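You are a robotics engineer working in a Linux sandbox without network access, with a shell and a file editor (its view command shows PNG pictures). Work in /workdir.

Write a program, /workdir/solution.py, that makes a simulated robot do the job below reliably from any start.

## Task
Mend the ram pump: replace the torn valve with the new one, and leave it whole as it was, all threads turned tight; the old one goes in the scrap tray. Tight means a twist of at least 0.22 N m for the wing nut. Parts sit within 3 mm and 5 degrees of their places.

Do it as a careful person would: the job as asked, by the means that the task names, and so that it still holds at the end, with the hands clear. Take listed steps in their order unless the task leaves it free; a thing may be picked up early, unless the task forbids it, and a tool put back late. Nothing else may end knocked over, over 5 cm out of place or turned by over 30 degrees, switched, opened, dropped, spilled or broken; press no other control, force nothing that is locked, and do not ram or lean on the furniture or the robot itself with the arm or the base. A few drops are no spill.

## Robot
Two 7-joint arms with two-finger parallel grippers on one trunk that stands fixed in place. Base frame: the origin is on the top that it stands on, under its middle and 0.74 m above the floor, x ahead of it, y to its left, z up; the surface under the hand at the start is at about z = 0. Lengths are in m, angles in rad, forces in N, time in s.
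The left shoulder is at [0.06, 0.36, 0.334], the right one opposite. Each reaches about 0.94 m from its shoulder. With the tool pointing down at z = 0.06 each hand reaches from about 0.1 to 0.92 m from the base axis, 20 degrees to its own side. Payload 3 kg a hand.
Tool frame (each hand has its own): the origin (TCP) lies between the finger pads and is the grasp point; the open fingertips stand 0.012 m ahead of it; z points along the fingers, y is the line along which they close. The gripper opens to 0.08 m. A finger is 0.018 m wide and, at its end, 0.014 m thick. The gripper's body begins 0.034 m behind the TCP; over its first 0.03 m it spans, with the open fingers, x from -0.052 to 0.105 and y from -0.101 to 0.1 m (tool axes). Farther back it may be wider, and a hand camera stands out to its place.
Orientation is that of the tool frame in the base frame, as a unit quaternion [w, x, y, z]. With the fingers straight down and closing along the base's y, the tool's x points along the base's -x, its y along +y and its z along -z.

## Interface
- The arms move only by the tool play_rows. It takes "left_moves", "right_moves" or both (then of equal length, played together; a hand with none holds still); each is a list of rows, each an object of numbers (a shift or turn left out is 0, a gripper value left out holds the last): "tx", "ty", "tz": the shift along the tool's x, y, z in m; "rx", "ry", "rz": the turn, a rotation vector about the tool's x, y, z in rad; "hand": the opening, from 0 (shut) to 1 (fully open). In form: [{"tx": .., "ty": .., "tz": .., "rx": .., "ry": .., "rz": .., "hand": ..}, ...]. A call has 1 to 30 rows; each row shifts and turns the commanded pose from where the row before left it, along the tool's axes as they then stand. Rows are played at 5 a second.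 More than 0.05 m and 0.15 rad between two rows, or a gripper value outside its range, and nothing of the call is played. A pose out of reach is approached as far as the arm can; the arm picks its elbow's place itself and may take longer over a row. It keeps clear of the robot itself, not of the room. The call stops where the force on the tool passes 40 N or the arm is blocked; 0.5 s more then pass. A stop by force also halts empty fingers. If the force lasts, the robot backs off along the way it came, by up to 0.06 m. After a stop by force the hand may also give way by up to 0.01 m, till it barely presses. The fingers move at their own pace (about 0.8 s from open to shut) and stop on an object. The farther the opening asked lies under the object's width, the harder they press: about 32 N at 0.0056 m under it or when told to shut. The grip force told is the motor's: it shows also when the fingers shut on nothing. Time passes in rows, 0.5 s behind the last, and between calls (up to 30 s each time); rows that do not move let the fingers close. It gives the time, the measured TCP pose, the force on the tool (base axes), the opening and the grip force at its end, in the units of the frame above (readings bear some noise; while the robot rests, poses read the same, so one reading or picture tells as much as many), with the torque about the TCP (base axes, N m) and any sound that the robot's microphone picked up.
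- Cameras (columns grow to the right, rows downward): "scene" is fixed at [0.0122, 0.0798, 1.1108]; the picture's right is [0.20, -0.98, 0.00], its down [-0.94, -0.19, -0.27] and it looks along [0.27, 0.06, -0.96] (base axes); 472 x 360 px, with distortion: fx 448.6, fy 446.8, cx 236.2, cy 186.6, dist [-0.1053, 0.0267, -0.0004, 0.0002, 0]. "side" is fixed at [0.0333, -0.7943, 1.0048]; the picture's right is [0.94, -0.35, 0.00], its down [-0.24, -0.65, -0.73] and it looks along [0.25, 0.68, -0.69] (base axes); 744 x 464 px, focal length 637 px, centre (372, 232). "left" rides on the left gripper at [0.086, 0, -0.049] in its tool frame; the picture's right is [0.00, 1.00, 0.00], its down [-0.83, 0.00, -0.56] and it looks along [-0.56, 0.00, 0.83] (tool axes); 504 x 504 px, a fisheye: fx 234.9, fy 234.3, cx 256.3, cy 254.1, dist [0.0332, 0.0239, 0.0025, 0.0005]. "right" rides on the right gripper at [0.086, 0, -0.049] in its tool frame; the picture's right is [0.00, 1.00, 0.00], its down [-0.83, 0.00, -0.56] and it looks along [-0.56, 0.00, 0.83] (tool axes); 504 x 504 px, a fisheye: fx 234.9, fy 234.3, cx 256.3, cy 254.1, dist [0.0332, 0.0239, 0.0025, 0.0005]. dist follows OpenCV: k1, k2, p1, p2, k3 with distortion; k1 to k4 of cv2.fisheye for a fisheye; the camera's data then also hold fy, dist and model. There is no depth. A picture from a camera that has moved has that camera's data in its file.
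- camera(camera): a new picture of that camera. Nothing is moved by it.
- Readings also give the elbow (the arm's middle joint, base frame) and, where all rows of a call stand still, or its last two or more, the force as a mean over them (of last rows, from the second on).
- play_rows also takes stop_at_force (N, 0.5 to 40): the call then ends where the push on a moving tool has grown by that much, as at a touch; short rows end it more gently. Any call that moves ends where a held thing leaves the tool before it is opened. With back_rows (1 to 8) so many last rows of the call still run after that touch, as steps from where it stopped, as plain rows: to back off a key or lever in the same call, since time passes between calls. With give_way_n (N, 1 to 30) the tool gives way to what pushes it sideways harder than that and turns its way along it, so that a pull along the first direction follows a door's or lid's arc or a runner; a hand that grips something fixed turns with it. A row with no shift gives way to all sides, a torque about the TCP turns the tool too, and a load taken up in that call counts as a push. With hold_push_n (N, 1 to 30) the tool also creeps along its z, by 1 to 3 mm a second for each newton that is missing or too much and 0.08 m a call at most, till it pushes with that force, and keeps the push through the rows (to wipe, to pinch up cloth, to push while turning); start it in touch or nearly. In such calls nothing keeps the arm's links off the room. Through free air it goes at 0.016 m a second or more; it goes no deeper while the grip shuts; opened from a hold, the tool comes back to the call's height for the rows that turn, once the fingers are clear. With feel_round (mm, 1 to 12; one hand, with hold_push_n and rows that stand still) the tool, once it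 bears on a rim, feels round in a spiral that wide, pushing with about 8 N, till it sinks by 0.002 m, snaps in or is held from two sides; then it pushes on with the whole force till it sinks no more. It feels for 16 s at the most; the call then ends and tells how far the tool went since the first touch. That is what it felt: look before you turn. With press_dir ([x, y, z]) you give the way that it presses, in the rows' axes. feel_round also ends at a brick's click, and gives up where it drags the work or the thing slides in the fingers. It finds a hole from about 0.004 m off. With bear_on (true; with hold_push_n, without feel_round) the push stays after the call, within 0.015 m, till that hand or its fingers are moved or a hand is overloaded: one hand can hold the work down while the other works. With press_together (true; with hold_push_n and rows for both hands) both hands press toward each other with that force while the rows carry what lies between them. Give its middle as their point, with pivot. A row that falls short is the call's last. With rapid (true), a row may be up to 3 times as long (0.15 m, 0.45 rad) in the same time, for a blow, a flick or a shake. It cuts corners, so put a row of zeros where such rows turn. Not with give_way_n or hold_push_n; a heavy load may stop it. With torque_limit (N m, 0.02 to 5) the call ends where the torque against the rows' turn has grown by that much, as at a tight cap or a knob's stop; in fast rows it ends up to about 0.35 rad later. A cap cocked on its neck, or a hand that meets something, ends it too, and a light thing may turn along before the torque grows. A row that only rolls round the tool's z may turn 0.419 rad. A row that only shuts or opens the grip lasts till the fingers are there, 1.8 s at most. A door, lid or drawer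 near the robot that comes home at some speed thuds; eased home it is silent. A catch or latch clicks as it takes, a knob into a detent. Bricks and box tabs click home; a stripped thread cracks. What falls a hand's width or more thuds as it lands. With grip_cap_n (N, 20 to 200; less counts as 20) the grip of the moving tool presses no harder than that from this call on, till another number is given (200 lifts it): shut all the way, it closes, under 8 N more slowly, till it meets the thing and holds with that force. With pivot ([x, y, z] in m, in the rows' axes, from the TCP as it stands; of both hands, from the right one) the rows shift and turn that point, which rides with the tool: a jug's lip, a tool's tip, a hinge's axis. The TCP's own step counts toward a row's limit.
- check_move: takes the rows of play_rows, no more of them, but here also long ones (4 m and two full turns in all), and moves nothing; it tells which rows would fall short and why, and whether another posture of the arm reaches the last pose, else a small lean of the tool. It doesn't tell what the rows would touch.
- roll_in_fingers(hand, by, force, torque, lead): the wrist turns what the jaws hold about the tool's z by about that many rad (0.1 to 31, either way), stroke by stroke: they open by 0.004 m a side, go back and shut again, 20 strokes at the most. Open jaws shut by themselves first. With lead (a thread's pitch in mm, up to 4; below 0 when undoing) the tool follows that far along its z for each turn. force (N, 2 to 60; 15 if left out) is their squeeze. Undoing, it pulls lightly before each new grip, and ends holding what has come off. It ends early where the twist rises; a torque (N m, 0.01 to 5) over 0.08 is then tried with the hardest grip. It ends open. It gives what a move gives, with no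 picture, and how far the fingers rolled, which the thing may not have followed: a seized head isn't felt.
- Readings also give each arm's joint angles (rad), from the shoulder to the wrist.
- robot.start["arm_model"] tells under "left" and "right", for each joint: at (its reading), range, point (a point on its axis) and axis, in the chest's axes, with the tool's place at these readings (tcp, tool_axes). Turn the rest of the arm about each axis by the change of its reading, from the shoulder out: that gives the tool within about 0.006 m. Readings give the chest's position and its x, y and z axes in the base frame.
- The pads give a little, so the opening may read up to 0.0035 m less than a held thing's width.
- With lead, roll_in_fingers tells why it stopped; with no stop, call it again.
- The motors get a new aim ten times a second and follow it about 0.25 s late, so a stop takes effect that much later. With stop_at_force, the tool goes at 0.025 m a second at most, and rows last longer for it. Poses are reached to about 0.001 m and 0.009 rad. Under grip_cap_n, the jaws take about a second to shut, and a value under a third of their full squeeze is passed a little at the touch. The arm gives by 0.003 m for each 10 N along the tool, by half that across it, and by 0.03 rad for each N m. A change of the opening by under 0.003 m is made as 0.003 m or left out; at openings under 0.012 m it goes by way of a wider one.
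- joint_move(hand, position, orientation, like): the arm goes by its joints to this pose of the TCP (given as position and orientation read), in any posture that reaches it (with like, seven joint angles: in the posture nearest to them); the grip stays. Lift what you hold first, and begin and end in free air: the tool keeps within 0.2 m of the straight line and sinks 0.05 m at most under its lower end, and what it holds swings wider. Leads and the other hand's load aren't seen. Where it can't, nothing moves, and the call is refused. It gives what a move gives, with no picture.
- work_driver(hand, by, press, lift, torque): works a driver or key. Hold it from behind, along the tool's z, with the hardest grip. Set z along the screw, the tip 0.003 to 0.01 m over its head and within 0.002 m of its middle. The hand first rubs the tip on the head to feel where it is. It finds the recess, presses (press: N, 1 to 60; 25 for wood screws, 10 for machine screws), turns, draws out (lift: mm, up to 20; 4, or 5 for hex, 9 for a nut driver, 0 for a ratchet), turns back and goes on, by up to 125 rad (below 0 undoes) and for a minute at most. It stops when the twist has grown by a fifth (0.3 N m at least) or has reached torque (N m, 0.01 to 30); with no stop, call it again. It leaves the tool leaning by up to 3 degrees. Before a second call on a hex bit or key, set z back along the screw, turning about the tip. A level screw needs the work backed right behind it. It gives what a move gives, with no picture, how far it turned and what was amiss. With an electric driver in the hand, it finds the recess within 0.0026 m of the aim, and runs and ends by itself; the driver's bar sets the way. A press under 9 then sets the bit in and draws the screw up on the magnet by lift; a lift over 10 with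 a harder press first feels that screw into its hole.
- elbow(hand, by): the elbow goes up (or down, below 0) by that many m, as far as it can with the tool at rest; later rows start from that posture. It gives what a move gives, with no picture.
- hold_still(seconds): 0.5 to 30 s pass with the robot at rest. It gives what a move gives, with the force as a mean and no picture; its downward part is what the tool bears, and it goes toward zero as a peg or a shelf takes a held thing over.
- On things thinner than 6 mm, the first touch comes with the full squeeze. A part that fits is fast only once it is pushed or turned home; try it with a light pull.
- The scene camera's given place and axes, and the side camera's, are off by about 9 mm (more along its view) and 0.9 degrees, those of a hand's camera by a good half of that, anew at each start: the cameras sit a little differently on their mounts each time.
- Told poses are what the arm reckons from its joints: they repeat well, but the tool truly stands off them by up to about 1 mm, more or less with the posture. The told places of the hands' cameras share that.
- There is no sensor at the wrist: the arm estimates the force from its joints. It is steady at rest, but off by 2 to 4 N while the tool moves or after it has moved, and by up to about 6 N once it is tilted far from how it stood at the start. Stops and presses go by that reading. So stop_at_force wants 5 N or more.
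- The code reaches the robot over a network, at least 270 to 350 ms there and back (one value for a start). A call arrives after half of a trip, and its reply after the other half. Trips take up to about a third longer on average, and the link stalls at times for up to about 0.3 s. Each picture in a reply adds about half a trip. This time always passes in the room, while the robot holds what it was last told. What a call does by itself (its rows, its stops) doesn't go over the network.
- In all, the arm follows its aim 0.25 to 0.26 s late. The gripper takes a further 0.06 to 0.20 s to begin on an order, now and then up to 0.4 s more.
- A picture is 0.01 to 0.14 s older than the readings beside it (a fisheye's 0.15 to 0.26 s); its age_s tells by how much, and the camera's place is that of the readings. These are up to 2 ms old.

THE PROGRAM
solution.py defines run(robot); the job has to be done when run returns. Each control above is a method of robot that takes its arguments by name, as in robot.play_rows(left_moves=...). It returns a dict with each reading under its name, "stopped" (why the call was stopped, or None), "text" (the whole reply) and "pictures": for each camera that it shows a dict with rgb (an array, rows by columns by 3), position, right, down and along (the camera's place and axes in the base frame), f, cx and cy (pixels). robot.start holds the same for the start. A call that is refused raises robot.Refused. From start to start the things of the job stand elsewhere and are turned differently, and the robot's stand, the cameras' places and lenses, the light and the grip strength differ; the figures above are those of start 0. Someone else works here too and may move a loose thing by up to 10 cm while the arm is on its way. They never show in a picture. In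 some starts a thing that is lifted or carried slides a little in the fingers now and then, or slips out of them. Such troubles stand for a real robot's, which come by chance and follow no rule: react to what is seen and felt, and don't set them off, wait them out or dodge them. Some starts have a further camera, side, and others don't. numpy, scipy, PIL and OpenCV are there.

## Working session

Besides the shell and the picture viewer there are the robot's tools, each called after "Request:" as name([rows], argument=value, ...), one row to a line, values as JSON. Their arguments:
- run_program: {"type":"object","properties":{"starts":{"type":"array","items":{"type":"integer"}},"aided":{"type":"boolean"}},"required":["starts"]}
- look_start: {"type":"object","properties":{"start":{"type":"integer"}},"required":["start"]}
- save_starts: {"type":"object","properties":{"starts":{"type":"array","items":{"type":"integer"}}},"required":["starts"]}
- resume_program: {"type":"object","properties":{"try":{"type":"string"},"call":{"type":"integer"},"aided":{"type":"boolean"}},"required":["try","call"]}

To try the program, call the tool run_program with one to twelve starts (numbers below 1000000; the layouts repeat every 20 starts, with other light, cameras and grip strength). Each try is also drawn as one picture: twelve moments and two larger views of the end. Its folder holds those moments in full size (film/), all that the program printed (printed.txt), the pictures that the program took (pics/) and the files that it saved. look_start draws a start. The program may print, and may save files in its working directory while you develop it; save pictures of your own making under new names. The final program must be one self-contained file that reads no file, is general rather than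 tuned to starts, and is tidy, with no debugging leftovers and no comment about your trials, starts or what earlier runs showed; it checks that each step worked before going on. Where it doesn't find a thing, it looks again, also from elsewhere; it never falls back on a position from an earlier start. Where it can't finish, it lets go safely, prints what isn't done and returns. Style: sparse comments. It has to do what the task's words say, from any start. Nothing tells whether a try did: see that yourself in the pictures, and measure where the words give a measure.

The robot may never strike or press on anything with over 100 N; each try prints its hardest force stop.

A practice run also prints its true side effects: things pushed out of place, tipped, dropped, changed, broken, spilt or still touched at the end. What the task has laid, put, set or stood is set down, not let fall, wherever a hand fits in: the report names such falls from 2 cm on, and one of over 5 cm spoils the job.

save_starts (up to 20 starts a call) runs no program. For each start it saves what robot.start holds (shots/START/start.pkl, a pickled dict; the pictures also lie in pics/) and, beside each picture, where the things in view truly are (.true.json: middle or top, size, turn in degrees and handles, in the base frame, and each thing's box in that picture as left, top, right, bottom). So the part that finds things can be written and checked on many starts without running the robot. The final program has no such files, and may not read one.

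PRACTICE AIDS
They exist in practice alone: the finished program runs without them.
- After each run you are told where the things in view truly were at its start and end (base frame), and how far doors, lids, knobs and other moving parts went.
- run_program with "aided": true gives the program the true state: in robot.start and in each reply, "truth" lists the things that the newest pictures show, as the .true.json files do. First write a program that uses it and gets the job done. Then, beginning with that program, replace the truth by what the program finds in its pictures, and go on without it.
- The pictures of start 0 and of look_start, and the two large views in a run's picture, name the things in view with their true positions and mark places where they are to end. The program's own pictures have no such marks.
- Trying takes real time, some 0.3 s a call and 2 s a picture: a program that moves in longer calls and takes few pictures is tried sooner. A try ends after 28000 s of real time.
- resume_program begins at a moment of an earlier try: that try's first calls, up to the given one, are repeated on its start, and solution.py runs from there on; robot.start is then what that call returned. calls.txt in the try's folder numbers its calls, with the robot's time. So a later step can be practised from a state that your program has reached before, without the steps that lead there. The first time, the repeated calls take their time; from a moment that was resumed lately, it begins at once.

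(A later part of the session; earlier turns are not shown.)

```bash
cd /workdir && cat src/z_dev.py then.py sm.py dev.py t14.py ed.py; ls runs | tail -30
```

```text
# ======================= development harness (never shipped) =======================
import pickle as _pk, time as _tm, traceback as _tb, builtins as _bi, os as _os, json as _js
_f = open('log.txt', 'w'); _rec = open('rec.bin', 'wb'); _S = dict(n=0, depth=0, truth={}, clock=0, job=None, pics=0, step=0, q=0, trouble=0)
_CFG = _js.load(open('/workdir/cfg.json')) if _os.path.exists('/workdir/cfg.json') else {}
np.set_printoptions(precision=1, suppress=True, linewidth=250)
def _log(*a): _bi.print('%4d %4.0f' % (_S['n'], _S['clock']), ' ' * _S['depth'], *a, file=_f, flush=True)
def _p(T): return 'None' if T is None else '(%.1f %.1f %.1f y%.0f t%.1f)' % (*(T[:3, 3] * 1e3), heading(T) / DEG, tilt(T) / DEG)
def _h(T): return 'held(%.1f %.1f %.1f lean %.1f %.1f)' % (*(T[:3, 3] * 1e3), np.arctan2(T[0, 2], -T[2, 2]) / DEG, np.arcsin(T[1, 2]) / DEG)
_NAMES = {'wing nut': 'wing nut', 'yoke': 'yoke bar', 'air dome': 'air dome', 'torn valve': 'torn', 'new valve': 'new valve', 'scrap tray': 'scrap tray'}
def _true(part, T):
    c = [t for t in _S.get('now') or [] if _NAMES[part.name] in t['name'] and 'centre' in t]
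    if not c or T is None: return ''
    mid = apply(T, (0, 0, part.shape.points[:, 2].max() / 2)); t = min(c, key=lambda t: norm(mid - t['centre']))
    return 'TRUE-est %s tilt %s/%.0f' % ((np.array(t['centre']) - mid) * 1e3, t.get('tilt'), tilt(T) / DEG)
print = lambda *a: _log('PRINT', *a) if not str(a[0]).startswith('Trying') else None
class _Stop(Exception): pass
class _Proxy:
    def __init__(s, r): s.r = r; s.start = r.start; s.Refused = r.Refused
    def __getattr__(s, name):
        def call(**k):
            _S['n'] += 1; r = getattr(s.r, name)(**k); _S['clock'] = r.get('clock', _S['clock'])
            if name == 'camera':
                _S['now'] = r.get('truth'); p = dict(r['pictures'][k['camera']]); p.pop('rgb'); j = _S['job']
                _pk.dump(dict(n=_S['n'], cam=p, truth=r.get('truth'), width=j.arm.width, mount=j.arm.mount.copy(), pump=j.pump, tray=j.tray.pose,
                              parts=[(q.name, q.pose, q.held, q.state) for q in j.parts], stack=[f.name for f in _tb.extract_stack()][-9:]), _rec); _rec.flush()
                for t in r.get('truth') or []:
                    if t['name'] in ('tin oiler', 'leaflet', 'scrap tray', 'new valve'):
                        c = np.array(t.get('centre', t.get('top'))); o = _S['truth'].get(t['name']); _S['truth'][t['name']] = c
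                        if o is not None and norm(o - c) > 0.004 and (t['name'] != 'new valve' or j.fresh.held is None and j.fresh.last_hold is None): _log('!! MOVED', t['name'], o * 1e3, c * 1e3)
            elif name == 'joint_move': _log('!! UNWIND', (np.array(r['right_joint angles']) * 100).astype(int), r['stopped'])
            elif name == 'play_rows':
                extra = [l for l in r['text'].split('\n') if l and not l.startswith(('left', 'right', 'chest', 'clock', 'truth'))]
                o = {a: b for a, b in k.items() if 'moves' not in a}
                extra = [e for e in extra if not e.startswith('stops so far')]
                if r['stopped'] or o or any('sound' in e or 'hear' in e or 'short' in e for e in extra):
                    _log('.', o, 'z%.1f' % (r['right_position'][2] * 1e3), 'F', r['right_force'], 'Mz', r['right_moment'][2], 'w', r['right_width'], ' | '.join(extra).replace('(right hand): the force on the tool changed by as much as was asked', 'TOUCH').split('; the commanded')[0][:200])
            return r
        return call
def _wrap(name, show=None, enter=False):
    f = getattr(Job, name, None)
    if f is None: return
    def g(self, *a, **k):
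        part = a[0] if a and isinstance(a[0], Part) else None
        if enter: _log('>', name, part.name if part else ''); _S['depth'] += 1
        try: r = f(self, *a, **k)
        except Trouble as e:
            if not getattr(e, 'seen', 0):
                _log('!! TROUBLE in', name, ':', str(e)[:130], '| q%.2f tool' % _S['q'], _p(self.arm.pose), 'w', self.arm.width, (self.arm.read('joint angles') * 100).astype(int)); e.seen = 1; _S['trouble'] += 1
                if _S['trouble'] > _CFG.get('troubles', 6): raise _Stop()
            raise
        finally: _S['depth'] -= enter
        if show: _log(name, show(self, part, r))
        return r
    setattr(Job, name, g)
for _n in ('take_off', 'pick_up', 'fit', 'discard', 'recover', 'screw', 'tighten', 'drag'): _wrap(_n, None, True)
_wrap('park', lambda j, p, r: _p(p.pose), True)
_wrap('hunt', lambda j, p, r: '%s %s %s' % (_p(p.pose), p.state, _true(p, p.pose)), True)
_wrap('locate', lambda j, p, r: '%s q%.2f at %s %s' % (r is not None, _S['q'], _p(_S['T']), _true(p, _S['T'])))
_wrap('seen_on_pump', lambda j, p, r: '%s q%.2f' % (r, _S['q']))
_wrap('confirm', lambda j, p, r: '%s q%.2f %s' % (p.name, _S['q'], _true(p, p.pose)))
_wrap('find_pump', lambda j, p, r: _p(j.pump))
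_wrap('choose', lambda j, p, r: r and '%s open %.0f db %.1f' % (j.arm.split(r.pose) * np.r_[1e3, 1e3, 1e3, [1 / DEG] * 4], r.grip.opening * 1e3, r.drawback))
_wrap('check_hold', lambda j, p, r: '%s q%.2f alt %.2f %s %s w%.1f %s' % (_h(p.held), _S['m'], _S['q'], _h(inv(j.arm.pose) @ _S['T']), 'ok' if p.straight else 'CROOKED', j.arm.width * 1e3, _true(p, j.arm.pose @ p.held)))
_wrap('close_on', lambda j, p, r: 'w%.1f g%.0f F%s' % (j.arm.width * 1e3, j.arm.read('grip_force'), j.arm.read('force')))
_wrap('see_nut', lambda j, p, r: 'h%.2f y%.1f q%.2f %s' % (r * 1e3, heading(p.pose) / DEG, _S['q'], _true(p, p.pose)))
_wrap('is_free', lambda j, p, r: '%s F%s' % (r, j.arm.read('force')))
_wrap('wrench', lambda j, p, r: '%s y%.1f Mz %s' % (r, heading(p.pose) / DEG, j.arm.read('moment')[2]))
_wrap('lower_home', lambda j, p, r: 'off home %s F%s' % (((j.arm.pose @ p.held)[:3, 3] - p.home[:3, 3]) * 1e3, j.arm.read('force')))
_search, _match = search, match
def search(*a, **k):
    m = _S.get('m'); r = _search(*a, **k); _S['T'], _S['q'] = r; _S['m'] = m; return r
def match(*a, **k):
    r = _match(*a, **k); _S['m'] = r[0]; return r
_init, _advance, _stock, _travel = Job.__init__, Job.advance, Job.take_stock, Job.travel
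_KEYS = ('pose', 'home', 'held', 'last_hold', 'last_place', 'state', 'straight', 'mishaps')
def _new(self, robot):
    _init(self, robot); _S['job'] = self
    _S['rng'] = np.random.default_rng([_CFG.get('seed', 0), int(robot.start['pictures']['scene']['rgb'].sum())] if 'state' not in _CFG else _CFG.get('seed', 0))
def _adv(self):
    _S['step'] += 1
    if _S['step'] > _CFG.get('last', 999): raise _Stop()
    _log('J', (self.arm.read('joint angles') * 100).astype(int))
    if self.stocked: _pk.dump(dict(pump=self.pump, fixed=self.fixed.astype(np.float16), table=self.table, mount=self.arm.mount, offsets=self.arm.offsets, scrapped=self.scrapped, tight=self.tight,
                  parts=[{k: getattr(q, k) for k in _KEYS} | {'grip': q.grip and tuple(q.grip)} for q in self.parts + [self.tray]]), open('state_%d.pkl' % _S['n'], 'wb'))
    return _advance(self)
def _st(self):
    if 'state' not in _CFG: return _stock(self)
    self.stocked = True; d = _pk.load(open(_CFG['state'], 'rb')); _S['n'] = int(_CFG['state'].split('_')[-1][:-4])
    self.pump, self.fixed, self.table, self.arm.offsets, self.scrapped, self.tight = d['pump'], d['fixed'].astype(float), d['table'], d['offsets'], d['scrapped'], d['tight']; self.arm.mount[:] = d['mount']
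    for q, s in zip(self.parts + [self.tray], d['parts']):
        for k in _KEYS: setattr(q, k, s[k])
        q.grip = s['grip'] and (q.grips[0] if s['grip'] == tuple(q.grips[0]) else Grip(*s['grip']))
    import glob
    base = _CFG.get('base', _os.path.dirname(_CFG['state'])); f = open(base + '/rec.bin', 'rb'); self.first_views = []
    for name in sorted(p for p in glob.glob(base + '/pics/*_right.png') if '/000' not in p)[:4]:
        r = _pk.load(f); self.first_views.append(View(dict(r['cam'], rgb=cv2.imread(name)[..., ::-1].copy()), r['width'], self.arm.mount))
    if 'then' in _CFG: exec(open(_CFG['then']).read(), dict(globals(), self=self))
def _tv(self, goal, within=2 * MM):
    part = self.load
    if part and apart(self.arm.pose[:3, 3], goal[:3, 3]) > 0.12 and (self.off_pump(self.arm.pose[:3, 3]) == 0 or self.off_pump(goal[:3, 3]) == 0):
        key = (self.parts.index(part), self.scrapped)
        if key not in _S.setdefault('dropped', set()) and part.name in _CFG.get('which', part.name) and _S['rng'].random() < _CFG.get('drop', 0):
            poses = self.route(goal, self.room()) or [goal]; poses = self.arm.path(self.arm.pose, poses, 0.02)[1:]
            ok = [k for k, T in enumerate(poses) if _CFG.get('near', [0, 1])[0] <= apart(T[:3, 3], self.pump[:3, 3]) <= _CFG.get('near', [0, 1])[1]] or [len(poses) // 2]
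            k = ok[_S['rng'].integers(len(ok))]; rows = self.arm.rows([self.arm.pose] + poses[:k + 3]); rows[max(k - 2, 0)]['hand'] = min(1, (self.arm.width + 0.012) / 0.08)
            _S['dropped'].add(key); self.arm.must(rows); self.arm.grip(0.012 if part.soft else 0); _S['trouble'] -= 1
            _log('INJECTED drop', part.name, _p(poses[k])); raise Trouble('injected')
        _S['dropped'].add(key)
    _travel(self, goal, within)
Job.__init__, Job.advance, Job.take_stock, Job.travel = _new, _adv, _st, _tv
_run = run
def run(robot):
    t0 = _tm.process_time()
    try: _run(_Proxy(robot))
    except _Stop: _log('STOPPED by harness')
    except Exception: _log(_tb.format_exc()); raise
    _log('END cpu %.0f' % (_tm.process_time() - t0))
arm=self.arm
def probe(nut,way,n,lim,arm=arm,self=self,step=3):
    room=self.face_nut(nut,way,0); start=arm.split(arm.pose)[6]
    arm.grip(.025); arm.must(self.roll(way*36*DEG)); m0=arm.read('moment')[2]
    out=[]; hi=0
    for k in range(min(n//step+4,int((abs(room)+11*DEG)/(step*DEG)))):
        st=arm.play(self.roll(way*step*DEG)); m=-way*(arm.read('moment')[2])
        out.append('%.0f:%.2f/%.0f%s'%((arm.split(arm.pose)[6]-start)/DEG-way*47+heading(nut.pose)/DEG,m,arm.read('grip_force'),'S' if st else ''))
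        hi=hi+1 if m>lim else 0
        if hi>=2: break
    _log('way',way,' '.join(out))
    turned=arm.split(arm.pose)[6]-start-way*47*DEG
    st=arm.play(self.roll(-way*19*DEG)); arm.grip(.056); nut.pose=nut.pose@spin(turned); self.face_nut(nut,-1,90*DEG); self.see_nut(nut)
    _log([(t['yaw'],t['foot_top_z']) for t in _S['now'] if t['name']=='wing nut'])
    return hi>=2

nut=[n for n in self.nuts if n.on_pump][0]
self.reach_nut(nut)
for k in range(3):
    if probe(nut,-1,200,.5): break
probe(nut,1,60,1.2); probe(nut,-1,150,.5)
raise _Stop()
import sys,glob,re
run=sys.argv[1]; pat=sys.argv[2] if len(sys.argv)>2 else r'!!|INJECTED|END|STOPPED|Error|hunt .*(astray|perched|seated)'
for d in sorted(glob.glob(f'runs/{run}_start*'),key=lambda d:int(d.split('start')[1])):
    L=open(d+'/log.txt').read().split('\n'); print('==',d.split('_')[1],open(d+'/printed.txt').read().strip().split('\n')[-1][:100])
    for l in L:
        if re.search(pat,l) and 'injected' not in l and not (re.search(r'hunt (\(|None)',l) and int(l.split()[0])<75 and len(sys.argv)<3):
            l=re.sub(r'stopped in row \d+ \(right hand\): |; the commanded pose is now the measured one|a move was stopped: |\(the readings are from.*?\|','',l); print(re.sub(' +',' ',l)[:170])
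import glob,pickle,sys,time
src=''.join(open(f).read() for f in sorted(glob.glob('/workdir/src/[a-y]_*.py')))
exec(compile(src,'main','exec'))
np.set_printoptions(precision=2,suppress=True,linewidth=200)
def load(run,mount=None):
    mount=MOUNT.copy() if mount is None else mount;out={}
    for r in pickle.load(open(f'/workdir/runs/{run}/rec.pkl','rb')):
        r['cam']['rgb']=cv2.imdecode(r['png'],1); v=View(r['cam'],r['read']['right_width'],mount); v.truth=r['truth'];v.read=r['read'];v.rgb=r['cam']['rgb'];out[r['tag']]=v
    return out
def truths(V): return {t['name']:t for v in V.values() for t in v.truth}
def pos(t): return np.array(t.get('centre',t.get('top')))
def draw(v,items,c,hw=(60,45),sc=3,gain=1.3):
    u=v.project(np.array(c,float)).astype(int);x,y=np.clip(u-hw,0,504-2*np.array(hw));w,h=2*hw[0],2*hw[1]
    im=cv2.resize(np.clip(v.rgb[y:y+h,x:x+w,::-1]*gain,0,255).astype(np.uint8),None,fx=sc,fy=sc,interpolation=cv2.INTER_CUBIC)
    for sh,T,bl in items:
        for p in (v.contour(sh,T,bl)[1]-[x,y]+0.5)*sc-0.5:
            if 0<=p[0]<im.shape[1]-1 and 0<=p[1]<im.shape[0]-1: im[int(p[1]):int(p[1])+1+(sc>2),int(p[0]):int(p[0])+1+(sc>2)]=(255,255,0)
    return im
def tile(ims,cols,out='/workdir/m0.png'):
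    H=max(i.shape[0] for i in ims); W=max(i.shape[1] for i in ims)
    M=np.zeros((H*((len(ims)+cols-1)//cols),W*cols,3),np.uint8)
    for k,i in enumerate(ims): M[k//cols*H:k//cols*H+i.shape[0],k%cols*W:k%cols*W+i.shape[1]]=i
    cv2.imwrite(out,M)
def recs(run,shared=None):
    """views of a harness run, in order"""
    import os
    f=open(f'/workdir/runs/{run}/rec.bin','rb');R=[]
    while True:
        try:R.append(pickle.load(f))
        except EOFError:break
    files=[p for p in sorted(glob.glob(f'/workdir/runs/{run}/pics/*_right.png'),key=lambda p:int(os.path.basename(p).split('_')[0])) if not os.path.basename(p).startswith('000')]
    files=files[-len(R):]
    return list(zip(R,files))
def view_of(rf,mount=None):
    r,f=rf;r['cam']['rgb']=cv2.imread(f)[...,::-1].copy()
    v=View(r['cam'],r['width'],r['mount'] if mount is None else mount);v.truth=r['truth'];v.rgb=r['cam']['rgb'];v.rec=r;return v
from t9 import *
def restore(run,n,start):
    d=pickle.load(open(f'runs/{run}/state_{n}.pkl','rb')); j=Job(Fake(start))
    j.pump,j.fixed,j.table,j.scrapped=d['pump'],d['fixed'].astype(float),d['table'],d['scrapped']; j.arm.mount[:]=d['mount']
    for q,s in zip(j.parts+[j.tray],d['parts']):
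        for k in s: setattr(q,k,s[k])
        q.grip=s['grip'] and Grip(*s['grip'])
    return j
if __name__=='__main__':
    j=restore('020_start3',206,3); v=view_of([r for r in recs('020_start3') if r[0]['n']==206][0]); setpose(j,v.tool,v.width)
    print(j.arm.split(v.tool)*np.r_[1e3,1e3,1e3,[1/DEG]*4])
    for T in j.route(tool_at((.6447,-.1502,.0445),30*DEG),j.room())[:16]: print(j.arm.split(T)[[0,1,2,6]]*[1e3,1e3,1e3,1/DEG],end=' ')
def sub(f,a,b,n=1):
    f='/workdir/src/'+f; s=open(f).read(); assert a in s,(f,a); open(f,'w').write(s.replace(a,b,n))
def between(f,a,b,new):
    f='/workdir/src/'+f; s=open(f).read(); i=s.index(a); j=s.index(b,i) if b else len(s); open(f,'w').write(s[:i]+new+s[j:])
022_start1
022_start10
022_start3
022_start4
022_start6
022_start9
023_start0
023_start10
023_start11
023_start13
023_start2
023_start4
023_start6
023_start9
024_start0
025_start0
026_start120
026_start121
026_start122
026_start124
026_start125
026_start126
026_start128
026_start129
026_start130
026_start131
027_start120
028_start120
029_start120
030_start120
```

```bash
cd /workdir && for s in 120 121 122 124; do echo "=== $s"; sed -n '/> tighten/,$p' runs/026_start$s/log.txt | cut -c1-200 | grep -v "^ *[0-9]* *[0-9]* *J" | head -40; done
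```

```text
=== 120
 846 1275  > tighten 
 852 1281   see_nut h0.72 y98.8 q0.70 TRUE-est [0.2 0.4 0. ] tilt 0/0
 858 1293   . {'torque_limit': 0.55} z207.4 F [-2.0, 0.3, -1.6] Mz 0.2 w 0.0253 
 860 1296   wrench False y9.1 Mz -0.01
 864 1300   see_nut h0.47 y8.5 q0.69 TRUE-est [0.2 0.4 0.3] tilt 0/0
 870 1308   see_nut h0.53 y105.4 q0.67 TRUE-est [0.1 0.4 0.2] tilt 0/0
 876 1320   . {'torque_limit': 0.55} z207.1 F [-2.2, 0.6, 0.5] Mz 0.1 w 0.0253 
 878 1323   wrench False y15.0 Mz 0.13
 882 1327   see_nut h0.50 y15.9 q0.70 TRUE-est [0.1 0.4 0.2] tilt 0/0
 888 1334   see_nut h0.28 y9.5 q0.68 TRUE-est [0.2 0.4 0.5] tilt 0/0
 895 1350   . {'torque_limit': 0.55} z206.4 F [-2.3, 1.9, -2.8] Mz 0.31 w 0.0238 
 896 1351   . {'torque_limit': 0.55} z206.4 F [-1.3, 0.0, -1.8] Mz 0.34 w 0.0238 
 898 1354   wrench False y-170.6 Mz 0.06
 902 1359   see_nut h0.01 y-171.9 q0.73 TRUE-est [ 0.2  0.4 -0.3] tilt 0/0
 908 1365   see_nut h0.55 y15.8 q0.69 TRUE-est [0.1 0.4 0.2] tilt 0/0
 914 1377   . {'torque_limit': 0.55} z207.6 F [-0.5, 0.7, 0.7] Mz 0.42 w 0.0224 stopped in row 11 (right hand): the torque grew by the amount asked
 916 1380   wrench False y-31.3 Mz 0.08
 921 1386   see_nut h0.78 y-35.2 q0.73 TRUE-est [ 0.1  0.4 -0. ] tilt 0/0
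 927 1394   see_nut h-0.03 y-171.2 q0.68 TRUE-est [ 0.2  0.4 -0.2] tilt 0/0
 933 1404   . {'torque_limit': 0.55} z206.8 F [-1.9, 0.0, -0.9] Mz 0.27 w 0.0231 stopped in row 5 (right hand): the torque grew by the amount asked
 935 1408   wrench True y-174.1 Mz -0.18
 939 1411   see_nut h-0.01 y-177.8 q0.71 TRUE-est [ 0.2  0.4 -0.2] tilt 0/0
 945 1418   see_nut h0.18 y-34.4 q0.64 TRUE-est [0.1 0.4 0.6] tilt 0/0
 951 1427   . {'torque_limit': 0.55} z206.9 F [-2.6, -0.8, -1.0] Mz 0.3 w 0.0242 stopped in row 5 (right hand): the torque grew by the amount asked
 953 1430   wrench False y-44.1 Mz 0.16
 959 1437   see_nut h0.47 y-44.3 q0.69 TRUE-est [0.1 0.4 0.3] tilt 0/0
 965 1445   see_nut h-0.23 y-177.1 q0.69 TRUE-est [ 0.2  0.4 -0. ] tilt 0/0
 971 1455   . {'torque_limit': 0.55} z207.0 F [-3.5, 0.0, 0.8] Mz 0.44 w 0.0246 stopped in row 5 (right hand): the torque grew by the amount asked
 973 1458   wrench False y-179.9 Mz 0.08
 979 1464   see_nut h-0.14 y179.9 q0.69 TRUE-est [ 0.2  0.4 -0.1] tilt 0/0
 985 1471   see_nut h-0.05 y-44.7 q0.66 TRUE-est [0.1 0.4 0.8] tilt 0/0
 992 1481   . {'torque_limit': 0.55} z206.3 F [0.1, 1.6, -1.6] Mz 0.25 w 0.0231 stopped in row 5 (right hand): the torque grew by the amount asked
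 994 1484   wrench False y-49.0 Mz 0.11
 999 1490   see_nut h0.71 y-50.2 q0.71 TRUE-est [0.1 0.4 0. ] tilt 0/0
1005 1499   see_nut h-0.19 y179.9 q0.67 TRUE-est [ 0.2  0.4 -0.1] tilt 0/0
1013 1511   . {'torque_limit': 0.55} z206.1 F [-6.7, -2.8, 3.6] Mz 0.97 w 0.0229 stopped in row 5 (right hand): the torque grew by the amount asked
1015 1514   wrench True y178.8 Mz 0.01
1020 1519   see_nut h0.26 y176.7 q0.72 TRUE-est [ 0.2  0.4 -0.5] tilt 0/0
1026 1525   see_nut h0.08 y-51.7 q0.68 TRUE-est [0.1 0.4 0.7] tilt 0/0
1032 1535   . {'torque_limit': 0.55} z207.0 F [-2.3, 0.1, 2.4] Mz 0.12 w 0.0235 stopped in row 5 (right hand): the torque grew by the amount asked
=== 121
 829 1219  > tighten 
 835 1229   see_nut h0.47 y-85.0 q0.64 TRUE-est [ 0.1 -0.6  0. ] tilt 0/0
 841 1241   . {'torque_limit': 0.55} z207.2 F [-1.8, 0.7, -0.1] Mz 0.3 w 0.0252 
 843 1244   wrench False y-175.0 Mz 0.06
 847 1248   see_nut h0.32 y-177.0 q0.70 TRUE-est [ 0.1 -0.6  0.2] tilt 0/0
 853 1255   see_nut h0.36 y102.7 q0.63 TRUE-est [-0.  -0.6  0.1] tilt 0/0
 859 1267   . {'torque_limit': 0.55} z207.3 F [0.7, -1.0, 1.1] Mz 0.14 w 0.0252 
 861 1270   wrench False y12.5 Mz 0.16
 865 1274   see_nut h0.58 y13.5 q0.71 TRUE-est [-0.  -0.6 -0.1] tilt 0/0
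 871 1280   see_nut h0.51 y-175.3 q0.66 TRUE-est [ 0.1 -0.6 -0. ] tilt 0/0
 877 1295   . {'torque_limit': 0.55} z207.3 F [-2.1, -0.6, 0.0] Mz 0.18 w 0.0249 
 878 1296   . {'torque_limit': 0.55} z207.3 F [-0.7, -0.9, 1.7] Mz 0.31 w 0.023 
 880 1300   wrench False y5.8 Mz 0.1
 884 1304   see_nut h-0.10 y1.7 q0.68 TRUE-est [ 0.1 -0.6 -0.4] tilt 0/0
 890 1310   see_nut h0.50 y11.7 q0.67 TRUE-est [-0.  -0.6 -0. ] tilt 0/0
 896 1322   . {'torque_limit': 0.55} z206.9 F [-1.0, -1.3, 0.6] Mz 0.31 w 0.0224 stopped in row 12 (right hand): the torque grew by the amount asked
 898 1324   wrench False y-42.0 Mz 0.07
 902 1328   see_nut h0.46 y-44.9 q0.71 TRUE-est [-0.  -0.6  0. ] tilt 0/0
 908 1337   see_nut h-0.04 y2.9 q0.66 TRUE-est [ 0.1 -0.6 -0.5] tilt 0/0
 915 1348   . {'torque_limit': 0.55} z206.3 F [-0.5, -0.9, 0.3] Mz 1.09 w 0.023 stopped in row 5 (right hand): the torque grew by the amount asked
 917 1350   wrench True y0.1 Mz 0.08
 921 1354   see_nut h-0.50 y-2.9 q0.69 TRUE-est [ 0.1 -0.6 -0. ] tilt 0/0
 927 1360   see_nut h-0.10 y-45.4 q0.64 TRUE-est [-0.  -0.6  0.6] tilt 0/0
 934 1371   . {'torque_limit': 0.55} z206.0 F [1.5, 0.2, -1.7] Mz 0.46 w 0.0246 stopped in row 5 (right hand): the torque grew by the amount asked
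 936 1374   wrench False y-53.8 Mz 0.11
 940 1378   see_nut h0.29 y-53.3 q0.69 TRUE-est [-0.  -0.6  0.2] tilt 0/0
 946 1386   see_nut h-0.13 y-0.3 q0.65 TRUE-est [ 0.1 -0.6 -0.4] tilt 0/0
 952 1396   . {'torque_limit': 0.55} z206.4 F [-3.2, -1.2, 3.5] Mz 0.38 w 0.0244 stopped in row 5 (right hand): the torque grew by the amount asked
 954 1398   wrench False y-4.5 Mz 0.03
 958 1402   see_nut h-0.16 y-5.2 q0.71 TRUE-est [ 0.1 -0.6 -0.4] tilt 0/0
 964 1409   see_nut h-0.46 y-53.1 q0.63 TRUE-est [-0.  -0.6  0.9] tilt 0/0
 972 1420   . {'torque_limit': 0.55} z206.5 F [0.3, -0.1, 0.1] Mz 0.33 w 0.0238 stopped in row 5 (right hand): the torque grew by the amount asked
 974 1424   wrench False y-57.7 Mz 0.06
 981 1431   see_nut h0.65 y-57.4 q0.73 TRUE-est [-0.  -0.6 -0.2] tilt 0/0
 987 1439   see_nut h0.14 y-4.0 q0.65 TRUE-est [ 0.1 -0.6 -0.7] tilt 0/0
 993 1449   . {'torque_limit': 0.55} z206.9 F [-1.1, -2.4, 6.7] Mz 0.59 w 0.0249 stopped in row 5 (right hand): the torque grew by the amount asked
 995 1451   wrench True y-6.9 Mz 0.06
1000 1456   see_nut h-0.21 y-5.7 q0.67 TRUE-est [ 0.1 -0.6 -0.3] tilt 0/0
1006 1462   see_nut h-0.20 y-58.4 q0.64 TRUE-est [-0.  -0.6  0.7] tilt 0/0
1012 1472   . {'torque_limit': 0.55} z207.0 F [-1.3, 0.1, 1.3] Mz 0.4 w 0.0232 stopped in row 5 (right hand): the torque grew by the amount asked
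=== 122
 843 1233  > tighten 
 849 1243   see_nut h0.26 y-81.8 q0.65 TRUE-est [-0.7  1.2 -0.1] tilt 0/0
 855 1256   . {'torque_limit': 0.55} z207.0 F [-0.9, -0.2, 2.1] Mz 0.14 w 0.025 
 857 1258   wrench False y-175.1 Mz 0.03
 861 1262   see_nut h0.42 y-177.8 q0.70 TRUE-est [-0.7  1.2 -0.3] tilt 0/0
 867 1270   see_nut h0.44 y105.2 q0.66 TRUE-est [-0.8  1.2 -0.3] tilt 0/0
 873 1282   . {'torque_limit': 0.55} z207.9 F [0.5, 0.2, 1.3] Mz 0.14 w 0.025 
 875 1284   wrench False y12.0 Mz 0.14
 879 1289   see_nut h0.10 y9.6 q0.68 TRUE-est [-0.8  1.2  0. ] tilt 0/0
 885 1294   see_nut h0.41 y-177.2 q0.68 TRUE-est [-0.7  1.2 -0.3] tilt 0/0
 891 1310   . {'torque_limit': 0.55} z207.7 F [-0.6, -0.3, 1.5] Mz 0.45 w 0.024 
 892 1311   . {'torque_limit': 0.55} z207.7 F [0.0, -1.0, 1.4] Mz 0.64 w 0.0238 
 894 1314   wrench False y6.0 Mz 0.21
 899 1319   see_nut h-0.24 y4.0 q0.68 TRUE-est [-0.7  1.2 -0.6] tilt 0/0
 905 1325   see_nut h0.56 y10.4 q0.67 TRUE-est [-0.8  1.2 -0.4] tilt 0/0
 912 1339   . {'torque_limit': 0.55} z207.4 F [1.0, -0.3, 1.1] Mz 0.22 w 0.0221 stopped in row 13 (right hand): the torque grew by the amount asked
 914 1342   wrench False y-43.4 Mz 0.16
 918 1346   see_nut h0.07 y-49.5 q0.69 TRUE-est [-0.8  1.2  0.1] tilt 0/0
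 924 1354   see_nut h-0.08 y4.7 q0.68 TRUE-est [-0.7  1.2 -0.8] tilt 0/0
 930 1364   . {'torque_limit': 0.55} z207.1 F [1.1, 0.7, 0.8] Mz 0.38 w 0.0245 stopped in row 5 (right hand): the torque grew by the amount asked
 932 1367   wrench False y1.9 Mz 0.13
 936 1371   see_nut h-0.18 y0.7 q0.70 TRUE-est [-0.7  1.2 -0.7] tilt 0/0
 942 1378   see_nut h-0.36 y-48.6 q0.66 TRUE-est [-0.8  1.2  0.5] tilt 0/0
 949 1388   . {'torque_limit': 0.55} z207.0 F [-0.2, -1.1, 0.7] Mz 0.44 w 0.0242 stopped in row 5 (right hand): the torque grew by the amount asked
 951 1391   wrench False y-53.3 Mz 0.08
 955 1396   see_nut h0.18 y-54.4 q0.69 TRUE-est [-0.8  1.2 -0. ] tilt 0/0
 961 1404   see_nut h-0.63 y0.6 q0.69 TRUE-est [-0.7  1.2 -0.2] tilt 0/0
 967 1414   . {'torque_limit': 0.55} z206.3 F [0.7, 0.6, 0.2] Mz 1.12 w 0.0242 stopped in row 5 (right hand): the torque grew by the amount asked
 969 1417   wrench True y-2.1 Mz 0.22
 973 1421   see_nut h-0.29 y-2.7 q0.68 TRUE-est [-0.7  1.2 -0.6] tilt 0/0
 979 1428   see_nut h-0.40 y-53.3 q0.63 TRUE-est [-0.8  1.2  0.5] tilt 0/0
 985 1437   . {'torque_limit': 0.55} z206.7 F [-0.1, 0.1, 0.4] Mz 0.36 w 0.0228 stopped in row 5 (right hand): the torque grew by the amount asked
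 987 1440   wrench False y-57.3 Mz 0.18
 991 1444   see_nut h0.01 y-59.8 q0.68 TRUE-est [-0.8  1.2  0.1] tilt 0/0
 997 1453   see_nut h-1.00 y-1.5 q0.69 TRUE-est [-0.7  1.2  0.1] tilt 0/0
1004 1464   . {'torque_limit': 0.55} z205.7 F [2.5, 2.4, -0.6] Mz 0.92 w 0.025 stopped in row 5 (right hand): the torque grew by the amount asked
1006 1466   wrench True y-5.8 Mz 0.21
1011 1472   see_nut h-0.77 y-4.8 q0.69 TRUE-est [-0.7  1.2 -0.1] tilt 0/0
1017 1478   see_nut h-0.27 y-60.8 q0.64 TRUE-est [-0.8  1.2  0.4] tilt 0/0
1023 1488   . {'torque_limit': 0.55} z207.2 F [-0.7, -0.1, 1.1] Mz 0.34 w 0.0242 stopped in row 5 (right hand): the torque grew by the amount asked
=== 124
 962 1393  > tighten 
 968 1398   see_nut h0.51 y-80.1 q0.68 TRUE-est [ 0.2 -0.4  0.1] tilt 0/0
 974 1410   . {'torque_limit': 0.55} z207.0 F [-0.3, -2.8, -2.1] Mz 0.07 w 0.0253 
 976 1412   wrench False y-169.6 Mz -0.03
 980 1416   see_nut h0.04 y-171.1 q0.71 TRUE-est [ 0.2 -0.4  0.5] tilt 0/0
 986 1424   see_nut h0.30 y105.9 q0.65 TRUE-est [ 0.2 -0.4  0.3] tilt 0/0
 992 1435   . {'torque_limit': 0.55} z207.1 F [-0.8, 0.2, -2.3] Mz 0.03 w 0.0253 
 994 1438   wrench False y17.0 Mz 0.03
 998 1442   see_nut h0.29 y16.9 q0.71 TRUE-est [ 0.2 -0.4  0.3] tilt 0/0
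1004 1448   see_nut h0.24 y-170.5 q0.66 TRUE-est [ 0.2 -0.4  0.3] tilt 0/0
1010 1463   . {'torque_limit': 0.55} z207.2 F [-1.7, 0.0, -2.2] Mz 0.02 w 0.026 stopped in row 24 (right hand): the torque grew by the amount asked
1012 1465   wrench False y60.4 Mz 0.1
1016 1469   see_nut h-0.14 y57.4 q0.75 TRUE-est [ 0.2 -0.4 -0.3] tilt 0/0
1022 1476   see_nut h-0.22 y17.0 q0.68 TRUE-est [ 0.2 -0.4  0.8] tilt 0/0
1028 1487   . {'torque_limit': 0.55} z206.4 F [-0.1, 0.2, -1.8] Mz 0.18 w 0.0216 stopped in row 10 (right hand): the torque grew by the amount asked
1030 1489   wrench False y-24.0 Mz -0.08
1036 1496   see_nut h0.33 y-29.7 q0.74 TRUE-est [ 0.2 -0.4  0.2] tilt 0/0
1042 1503   see_nut h0.10 y57.1 q0.63 TRUE-est [ 0.2 -0.4 -0.5] tilt 0/0
1048 1512   . {'torque_limit': 0.55} z207.0 F [0.8, 1.5, -1.4] Mz 0.17 w 0.0232 stopped in row 5 (right hand): the torque grew by the amount asked
1050 1515   wrench False y55.7 Mz -0.06
1055 1519   see_nut h-0.41 y53.4 q0.75 TRUE-est [ 0.2 -0.4 -0. ] tilt 0/0
1061 1526   see_nut h-0.36 y-29.7 q0.65 TRUE-est [ 0.2 -0.4  0.9] tilt 0/0
1068 1538   . {'torque_limit': 0.55} z206.2 F [-1.1, 0.1, -2.5] Mz 0.25 w 0.0232 stopped in row 9 (right hand): the torque grew by the amount asked
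1070 1540   wrench False y-55.6 Mz 0.16
1074 1544   see_nut h0.38 y-55.0 q0.71 TRUE-est [ 0.2 -0.4  0.2] tilt 0/0
1080 1551   see_nut h-0.24 y52.7 q0.63 TRUE-est [ 0.2 -0.4 -0.2] tilt 0/0
1086 1560   . {'torque_limit': 0.55} z206.4 F [0.9, -1.6, -0.7] Mz 1.1 w 0.0238 stopped in row 5 (right hand): the torque grew by the amount asked
1088 1563   wrench True y50.3 Mz 0.01
1093 1568   see_nut h-0.16 y49.5 q0.74 TRUE-est [ 0.2 -0.4 -0.3] tilt 0/0
1099 1576   see_nut h-0.32 y-58.6 q0.69 TRUE-est [ 0.2 -0.4  0.9] tilt 0/0
1105 1585   . {'torque_limit': 0.55} z206.6 F [-1.6, 0.6, -1.9] Mz 0.24 w 0.0228 stopped in row 5 (right hand): the torque grew by the amount asked
1107 1588   wrench False y-61.6 Mz 0.03
1111 1592   see_nut h0.19 y-62.9 q0.71 TRUE-est [ 0.2 -0.4  0.4] tilt 0/0
1117 1598   see_nut h0.10 y49.1 q0.64 TRUE-est [ 0.2 -0.4 -0.5] tilt 0/0
1123 1608   . {'torque_limit': 0.55} z206.7 F [-0.3, -0.3, -2.9] Mz 0.33 w 0.0252 stopped in row 5 (right hand): the torque grew by the amount asked
1125 1611   wrench False y46.5 Mz -0.04
1129 1614   see_nut h-0.07 y47.7 q0.74 TRUE-est [ 0.2 -0.4 -0.4] tilt 0/0
1135 1622   see_nut h0.13 y-64.9 q0.66 TRUE-est [ 0.2 -0.4  0.4] tilt 0/0
1143 1633   . {'torque_limit': 0.55} z206.9 F [-1.2, 0.5, -3.0] Mz 0.25 w 0.0244 stopped in row 5 (right hand): the torque grew by the amount asked
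1145 1636   wrench False y-67.8 Mz 0.02
```

```bash
cd /workdir && for r in 027 028 029 030; do echo "=== $r"; cat runs/${r}_start120/log.txt | cut -c1-700 | head -30; done
```

```text
=== 027
   0    0  J [  62   38   45  192  -21   87 -221]
 852 1283  see_nut h0.56 y99.1 q0.69 TRUE-est [0.2 0.4 0.2] tilt 0/0
 891 1328  m0 0.08 36:0.05/25.3/0 39:0.08/25.3/0 42:0.16/25.3/0 45:0.04/25.3/0 48:0.14/25.3/0 51:0.11/25.3/0 54:-0.11/25.3/1 57:-0.02/25.3/0 60:0.09/25.3/0 63:0.30/25.3/1 66:0.05/25.3/0 69:0.04/25.3/0 72:0.13/25.3/1 75:-0.12/25.3/1 78:-0.02/25.3/1 81:-0.09/25.3/1 84:0.17/25.3/0 87:0.05/25.3/1 90:0.05/25.3/1 93:-0.03/25.3/0 96:-0.10/25.3/0 99:-0.06/25.3/1 102:0.05/25.3/0 105:0.29/25.3/0 108:0.15/25.3/1 111:0.12/25.3/0 114:0.05/25.3/0 117:0.10/25.3/0 120:-0.07/25.3/1 123:-0.09/25.3/1 126:-0.06/25.3/1 129:-0.09/25.3/0 132:0.08/25.3/1 135:0.15/25.3/1
 892 1329  back 0.01 0.0253 None
 898 1336  see_nut h0.61 y11.5 q0.71 TRUE-est [0.2 0.4 0.1] tilt 0/0
 967 1413  m0 0.13 36:0.25/25.3/0 39:0.09/25.3/0 42:0.21/25.3/0 45:0.23/25.3/0 48:0.10/25.3/0 51:0.02/25.3/1 54:-0.10/25.3/0 57:0.07/25.3/1 60:0.00/25.3/0 63:0.10/25.3/0 66:-0.08/25.3/1 69:0.03/25.3/1 72:0.11/25.3/0 75:0.11/25.3/1 78:0.03/25.3/0 81:0.26/25.3/0 84:0.24/25.3/1 87:-0.14/25.3/0 90:0.19/25.3/0 93:0.23/25.3/1 96:0.18/25.3/1 99:0.23/25.3/1 102:0.06/25.3/0 105:0.14/25.3/1 108:0.22/25.3/0 111:0.10/25.3/1 114:0.12/25.3/0 117:0.08/25.3/0 120:0.16/25.3/1 123:0.05/25.3/1 126:-0.22/25.3/1 129:0.06/25.3/0 132:0.17/25.3/1 135:-0.05/25.3/0 138:0.07/25.3/0 141:0.23/25.3/0 144:0.14/25.3/1 147:0.07/25.3/0 150:-0.06/25.3/0 153:0.08/25.3/1 156:0.03/25.3/1 159:-0.01/25.3/0 162:0.04/25.3/1 165:0.18
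 968 1414  back 0.05 0.0253 None
 974 1421  see_nut h-0.05 y-169.8 q0.72 TRUE-est [ 0.2  0.4 -0.2] tilt 0/0
1021 1478  m0 0.13 36:0.16/25.3/0 39:0.07/25.3/0 42:-0.21/25.3/0 45:0.10/25.3/0 48:0.21/25.3/1 51:0.10/25.3/0 54:0.03/25.3/1 57:0.06/25.3/1 60:0.03/25.3/1 63:0.04/23.5/3 66:0.08/24.9/0 69:0.14/24.9/0 72:0.07/24.9/0 75:-0.17/24.9/0 78:0.22/23.5/4 80:0.27/23.3/4 83:0.23/23.3/4 86:0.32/23.3/4 89:0.22/23.5/4 92:0.53/23.5/5 95:0.36/23.8/5 98:0.43/23.8/6 101:0.54/24.0/6 104:0.61/24.0/7 107:0.66/24.2/7 110:0.70/24.2/8 113:0.76/24.2/8 116:0.74/24.4/9 119:0.77/24.4/9 122:0.61/24.4/9 125:0.76/24.6/10 127:0.76/24.9/10 131:0.68/25.1/11 135:0.09/24.4/0 138:0.03/24.4/0 140:0.18/24.0/3 144:0.02/24.6/0 146:-0.11/25.3/0 150:-0.01/25.3/0 151:0.71/21.3/26 156:0.06/25.3/3 158:0.66/25.7/19 160:1.04/25.7/18
1022 1480  . {} z207.1 F [-2.8, -0.1, -0.5] Mz 0.12 w 0.0216 stopped in row 1 (right hand): the held thing left the tool
1022 1480  back 0.12 0.0216 stopped in row 1 (right hand): the held thing left the tool; the commanded pose is now the measured one
1027 1485  see_nut h-0.56 y79.6 q0.73 TRUE-est [0.2 0.4 0.3] tilt 0/0
1033 1491  see_nut h0.64 y107.2 q0.65 TRUE-est [0.1 0.4 0.1] tilt 0/0
1044 1506  . {} z207.4 F [-1.0, 1.0, -1.5] Mz 0.32 w 0.0189 stopped in row 1 (right hand): the held thing left the tool
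1060 1527  . {} z207.6 F [-1.3, 0.5, -0.1] Mz 0.86 w 0.0205 stopped in row 1 (right hand): the held thing left the tool
1066 1535  m0 0.13 36:-0.05/24.6/0 39:-0.06/24.6/0 42:-0.18/24.6/0 45:-0.18/24.6/0 48:0.15/25.3/3 50:0.32/18.9/16S 54:0.19/25.3/0 56:0.18/25.3/0 59:0.08/22.4/3 63:0.11/24.9/0 66:0.05/24.9/0 68:0.17/25.3/0 72:0.06/25.5/0 75:-0.07/25.5/0 76:0.62/19.6/18 81:0.11/24.9/0 84:0.15/25.3/2 86:0.30/21.6/22 90:0.15/25.3/0 92:0.06/25.5/0 94:0.50/25.7/16 97:0.86/20.5/22S 100:0.18/24.6/0 102:0.51/19.8/20 106:-0.06/25.3/0 109:0.35/24.4/11 111:0.93/24.4/12 113:1.06/24.6/12
1067 1536  back -0.1 0.0253 None
1073 1543  see_nut h0.73 y42.4 q0.72 TRUE-est [0.1 0.4 0. ] tilt 0/0
1073 1543  STOPPED by harness
1073 1543  END cpu 2
=== 028
   0    0  J [ 41 -56  12 228   6 141  51]
  72  117  see_nut h0.12 y-89.8 q0.70 TRUE-est [ 0.2  0.4 -0.4] tilt 0/0
  94  145  way -1 -82:0.06/0 -84:0.22/0 -88:-0.05/0 -91:0.17/2 -94:0.32/1 -96:0.05/2 -99:0.15/2 -103:0.02/0 -106:0.13/0 -108:0.02/0 -112:-0.16/0 -114:0.06/1 -117:0.32/9 -120:0.40/9 -123:0.53/9 -126:0.51/9
 100  152  see_nut h-0.08 y-128.2 q0.74 TRUE-est [ 0.2  0.4 -0.2] tilt 0/0
 100  152  [(-90.0, [0.192, 0.213]), (-127.0, [0.192, 0.213])]
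 133  192  way 1 -136:-0.03/0 -133:0.03/0 -130:-0.22/0 -127:0.10/1 -124:0.01/0 -121:-0.20/0 -118:-0.02/0 -115:-0.02/0 -112:-0.10/0 -109:-0.02/0 -106:-0.05/0 -103:-0.03/0 -100:0.01/0 -97:-0.23/0 -94:-0.08/0 -91:-0.08/1 -88:0.06/1 -85:0.02/1 -82:0.03/1 -79:-0.04/1 -76:0.05/2 -73:0.17/1 -70:0.02/2 -68:0.11/1 -64:0.12/1 -61:-0.05/1 -58:0.04/1 -55:0.01/1 -52:-0.01/0
 139  199  see_nut h0.36 y-51.7 q0.69 TRUE-est [0.2 0.4 0.4] tilt 0/0
 139  199  [(-90.0, [0.192, 0.213]), (-52.0, [0.192, 0.213])]
 172  239  way -1 -44:0.18/0 -47:0.01/0 -50:0.07/0 -53:0.01/1 -56:0.05/0 -59:0.13/0 -62:0.24/1 -65:-0.05/0 -68:0.06/0 -71:0.03/0 -74:0.08/1 -77:0.18/1 -79:0.09/2 -83:0.09/0 -86:0.09/1 -89:0.08/2 -91:0.24/2 -94:0.34/2 -98:0.24/2 -101:0.10/0 -104:0.13/0 -107:0.38/4 -110:0.13/0 -113:0.30/6 -115:0.34/5 -118:0.32/5 -121:0.42/6 -124:0.51/6 -127:0.49/6
 178  246  see_nut h0.10 y-127.2 q0.73 TRUE-est [ 0.2  0.4 -0.4] tilt 0/0
 178  246  [(-90.0, [0.192, 0.213]), (-127.0, [0.192, 0.213])]
 184  252  see_nut h-0.24 y-90.2 q0.70 TRUE-est [0.1 0.4 1. ] tilt 0/0
 200  273  way -1 -82:0.18/0 -85:0.09/0 -88:-0.05/0 -91:-0.14/0 -94:0.18/7 -96:0.30/7 -99:0.33/7 -102:0.42/7 -105:0.37/7 -108:0.58/8 -111:0.59/7
 206  280  see_nut h0.11 y-112.1 q0.74 TRUE-est [ 0.1  0.4 -0.4] tilt 0/0
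 206  280  [(-110.0, [0.192, 0.213]), (-127.0, [0.192, 0.213])]
 239  320  way 1 -120:-0.20/0 -117:-0.21/0 -114:-0.24/0 -111:-0.15/0 -108:0.27/10 -105:0.43/9 -103:0.34/9 -99:0.31/10 -96:0.20/9 -93:0.24/9 -90:0.22/9 -87:0.18/8 -84:0.28/8 -81:0.31/7 -78:0.19/7 -75:0.12/7 -72:0.06/7 -69:0.09/6 -66:-0.01/0 -63:-0.09/1 -60:-0.10/0 -57:0.23/2 -54:-0.00/2 -51:0.04/2 -48:-0.10/2 -45:-0.01/1 -42:-0.03/2 -39:-0.01/2 -36:0.01/2
 245  326  see_nut h0.63 y-36.7 q0.71 TRUE-est [0.1 0.4 0.1] tilt 0/0
 245  326  [(-36.0, [0.192, 0.213]), (-127.0, [0.192, 0.213])]
 270  355  . {} z207.5 F [0.9, 0.5, 0.1] Mz 0.23 w 0.0229 stopped in row 1 (right hand): the held thing left the tool
 278  364  way -1 -29:0.13/0 -32:-0.15/0 -35:0.05/0 -38:0.10/0 -41:0.14/1 -44:0.13/2 -47:0.27/1 -50:0.27/2 -53:0.31/2 -56:0.17/2 -59:0.23/2 -62:0.32/3 -65:0.14/2 -68:0.18/3 -70:0.33/3 -74:0.19/3 -77:0.36/3 -77:0.23/6S -80:0.04/0 -83:0.15/7 -86:0.32/6 -89:0.38/6 -92:0.45/6 -95:0.45/7 -98:0.47/7 -101:0.54/6
 284  371  see_nut h0.31 y-101.5 q0.73 TRUE-est [ 0.1  0.4 -0.6] tilt 0/0
 284  371  [(-101.0, [0.192, 0.213]), (-127.0, [0.192, 0.213])]
 284  371  STOPPED by harness
 284  371  END cpu 2
=== 029
   0    0  J [ 45  31 -16 250  16  31 -90]
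 213  327  see_nut h-0.27 y-90.6 q0.71 TRUE-est [0.2 0.4 0. ] tilt 0/0
 250  371  way -1 -82:0.19/0 -85:0.09/0 -88:0.02/0 -92:0.07/0 -94:0.16/1 -97:0.25/1 -100:0.13/0 -103:0.08/0 -106:0.14/1 -109:0.18/1 -112:-0.02/1 -115:0.08/1 -118:0.10/1 -121:-0.02/1 -124:0.18/0 -127:-0.07/0 -130:-0.07/1 -133:0.07/1 -136:0.07/0 -139:0.07/1 -142:0.13/1 -145:0.08/1 -149:0.09/0 -151:0.15/0 -154:0.08/1 -157:0.21/0 -160:0.15/0 -163:0.03/1 -166:-0.05/1 -169:0.05/1
 256  378  see_nut h-0.52 y-168.6 q0.73 TRUE-est [0.2 0.4 0.3] tilt 0/0
 256  378  [(149.0, [0.0, 0.021]), (-169.0, [0.192, 0.213])]
 294  422  way -1 -161:0.03/0 -164:0.01/0 -167:0.01/0 -170:0.07/1 -173:0.23/0 -176:0.03/0 -179:0.06/1 -182:0.02/1 -185:0.02/0 -187:-0.04/0 -191:0.00/0 -194:-0.07/1 -197:-0.05/0 -200:0.00/1 -203:0.15/1 -206:0.08/0 -209:0.10/1 -212:0.05/0 -215:0.18/0 -218:0.06/1 -221:-0.07/1 -224:-0.07/1 -227:0.01/1 -230:0.19/1 -233:-0.11/0 -236:-0.17/0 -239:-0.17/1 -242:0.08/0 -245:0.07/0 -248:-0.04/1 -251:0.14/0 -254:0.10/0 -254:1.18/35 -256:2.50/36
 300  430  see_nut h-0.65 y105.7 q0.71 TRUE-est [0.2 0.4 0.4] tilt 0/0
 300  430  [(149.0, [0.0, 0.021]), (106.0, [0.191, 0.212])]
 328  462  way 1 98:-0.22/0 101:-0.09/0 104:0.08/0 107:-0.17/0 110:-0.10/0 113:-0.11/1 116:0.13/1 119:-0.12/1 122:0.05/1 125:-0.01/1 128:0.01/0 131:0.01/1 134:0.01/0 137:-0.00/0 140:-0.22/1 143:-0.05/1 146:-0.23/0 149:-0.00/1 152:0.07/0 155:-0.05/1 158:-0.08/0 161:0.11/1 164:-0.01/0 167:-0.12/1
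 334  469  see_nut h-0.51 y167.4 q0.66 TRUE-est [0.2 0.4 0.3] tilt 0/0
 334  469  [(149.0, [0.0, 0.021]), (167.0, [0.192, 0.213])]
 364  504  way -1 175:-0.12/0 172:0.00/0 169:0.00/0 166:0.19/1 163:0.22/1 160:0.01/0 157:-0.02/1 154:0.04/1 152:-0.11/0 148:0.11/1 145:0.12/1 143:-0.04/1 139:-0.10/1 136:0.11/1 133:-0.04/1 130:-0.06/0 127:-0.04/1 125:-0.05/0 121:-0.04/0 119:0.22/1 115:-0.03/1 112:0.16/1 109:0.05/1 106:0.03/1 105:1.32/36 104:2.55/36
 370  512  see_nut h-0.41 y105.2 q0.72 TRUE-est [0.2 0.4 0.2] tilt 0/0
 370  512  [(149.0, [0.0, 0.021]), (106.0, [0.191, 0.212])]
 370  512  STOPPED by harness
 370  512  END cpu 1
=== 030
   0    0  J [  42    6   51  226   -7   79 -228]
 723 1084  !! TROUBLE in see_nut : a wing nut is not on its stud | q0.06 tool (369.9 65.2 251.2 y8 t179.6) w 0.0565 [  42    4   52  224   -1   86 -233]
 723 1084  > recover 
 725 1088  J [  41   -2   51  220    2   96 -236]
 725 1088  > hunt wing nut
 741 1106   seen_on_pump False q0.05
 771 1152   locate False q0.08 at (287.7 134.5 11.5 y-90 t122.3) TRUE-est [ 127.2 -405.6    5.1] tilt 0/122
 787 1180   locate True q0.61 at (405.2 -271.9 -0.2 y151 t0.8) TRUE-est [0.6 0.8 0.7] tilt 0/1
 787 1180  hunt (405.4 -271.8 -0.2 y150 t0.0) astray TRUE-est [0.6 0.8 0.7] tilt 0/0
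 788 1180  choose [ 405.4 -271.8   14.8    0.    -0.     0.    60.5] open 56 db 0.0
 788 1180  J [ 135  -38 -124  282  -72   56 -238]
 790 1196  !! UNWIND [ 41 -56  12 228   6 141  51] None
 790 1196  > pick_up wing nut
 791 1196   choose [ 405.4 -271.8   14.8    0.    -0.     0.    60.5] open 56 db 0.0
 797 1204   confirm wing nut q0.65 TRUE-est [0.7 0.4 0.7] tilt 0/0
 800 1208   confirm wing nut q0.66 TRUE-est [0.8 0.2 0.7] tilt 0/0
 801 1212   . {'stop_at_force': 8} z14.5 F [-0.3, -0.5, -0.3] Mz 0.08 w 0.0565 
 806 1218   close_on w38.9 g44 F[-2.1 -0.1 -0.1]
 809 1222   check_hold held(0.1 -0.0 15.8 lean 0.1 -0.1) q0.62 alt 0.62 held(-0.2 -0.3 15.7 lean 0.4 -0.2) ok w38.9 TRUE-est [ 0.6 -0.2  0.6] tilt 0/0
 809 1222  J [ 31  23  -3 282   8   8 -86]
 809 1222  > fit wing nut
 816 1234   check_hold held(0.4 0.0 15.8 lean 0.1 -0.1) q0.73 alt 0.72 held(0.3 0.5 15.4 lean 1.4 -0.2) ok w38.9 TRUE-est [-0.2 -0.4  0.2] tilt 0/0
 818 1238   . {'stop_at_force': 7} z215.5 F [-2.2, -1.3, 0.3] Mz 0.12 w 0.0389 stopped in row 5 TOUCH
 820 1239   check_hold held(0.4 0.0 15.8 lean 0.2 -0.1) q0.71 alt 0.71 held(1.1 -0.1 15.6 lean 0.1 -0.3) ok w38.9 TRUE-est [ 0.2  0.2 -0.1] tilt 0/0
 820 1239   lower_home off home [0.  0.2 7.9] F[-1.7 -1.1  0. ]
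 820 1239   > screw wing nut
 822 1244    is_free False F[ 3.3  4.3 -6.8]
 827 1250    see_nut h7.05 y98.5 q0.75 TRUE-est [ 0.2  0.4 -0.3] tilt 0/0
 829 1253    close_on w39.2 g44 F[-2.3 -0.2  2. ]
 835 1262    see_nut h6.45 y-81.8 q0.74 TRUE-est [0.2 0.4 0.3] tilt 0/0
```

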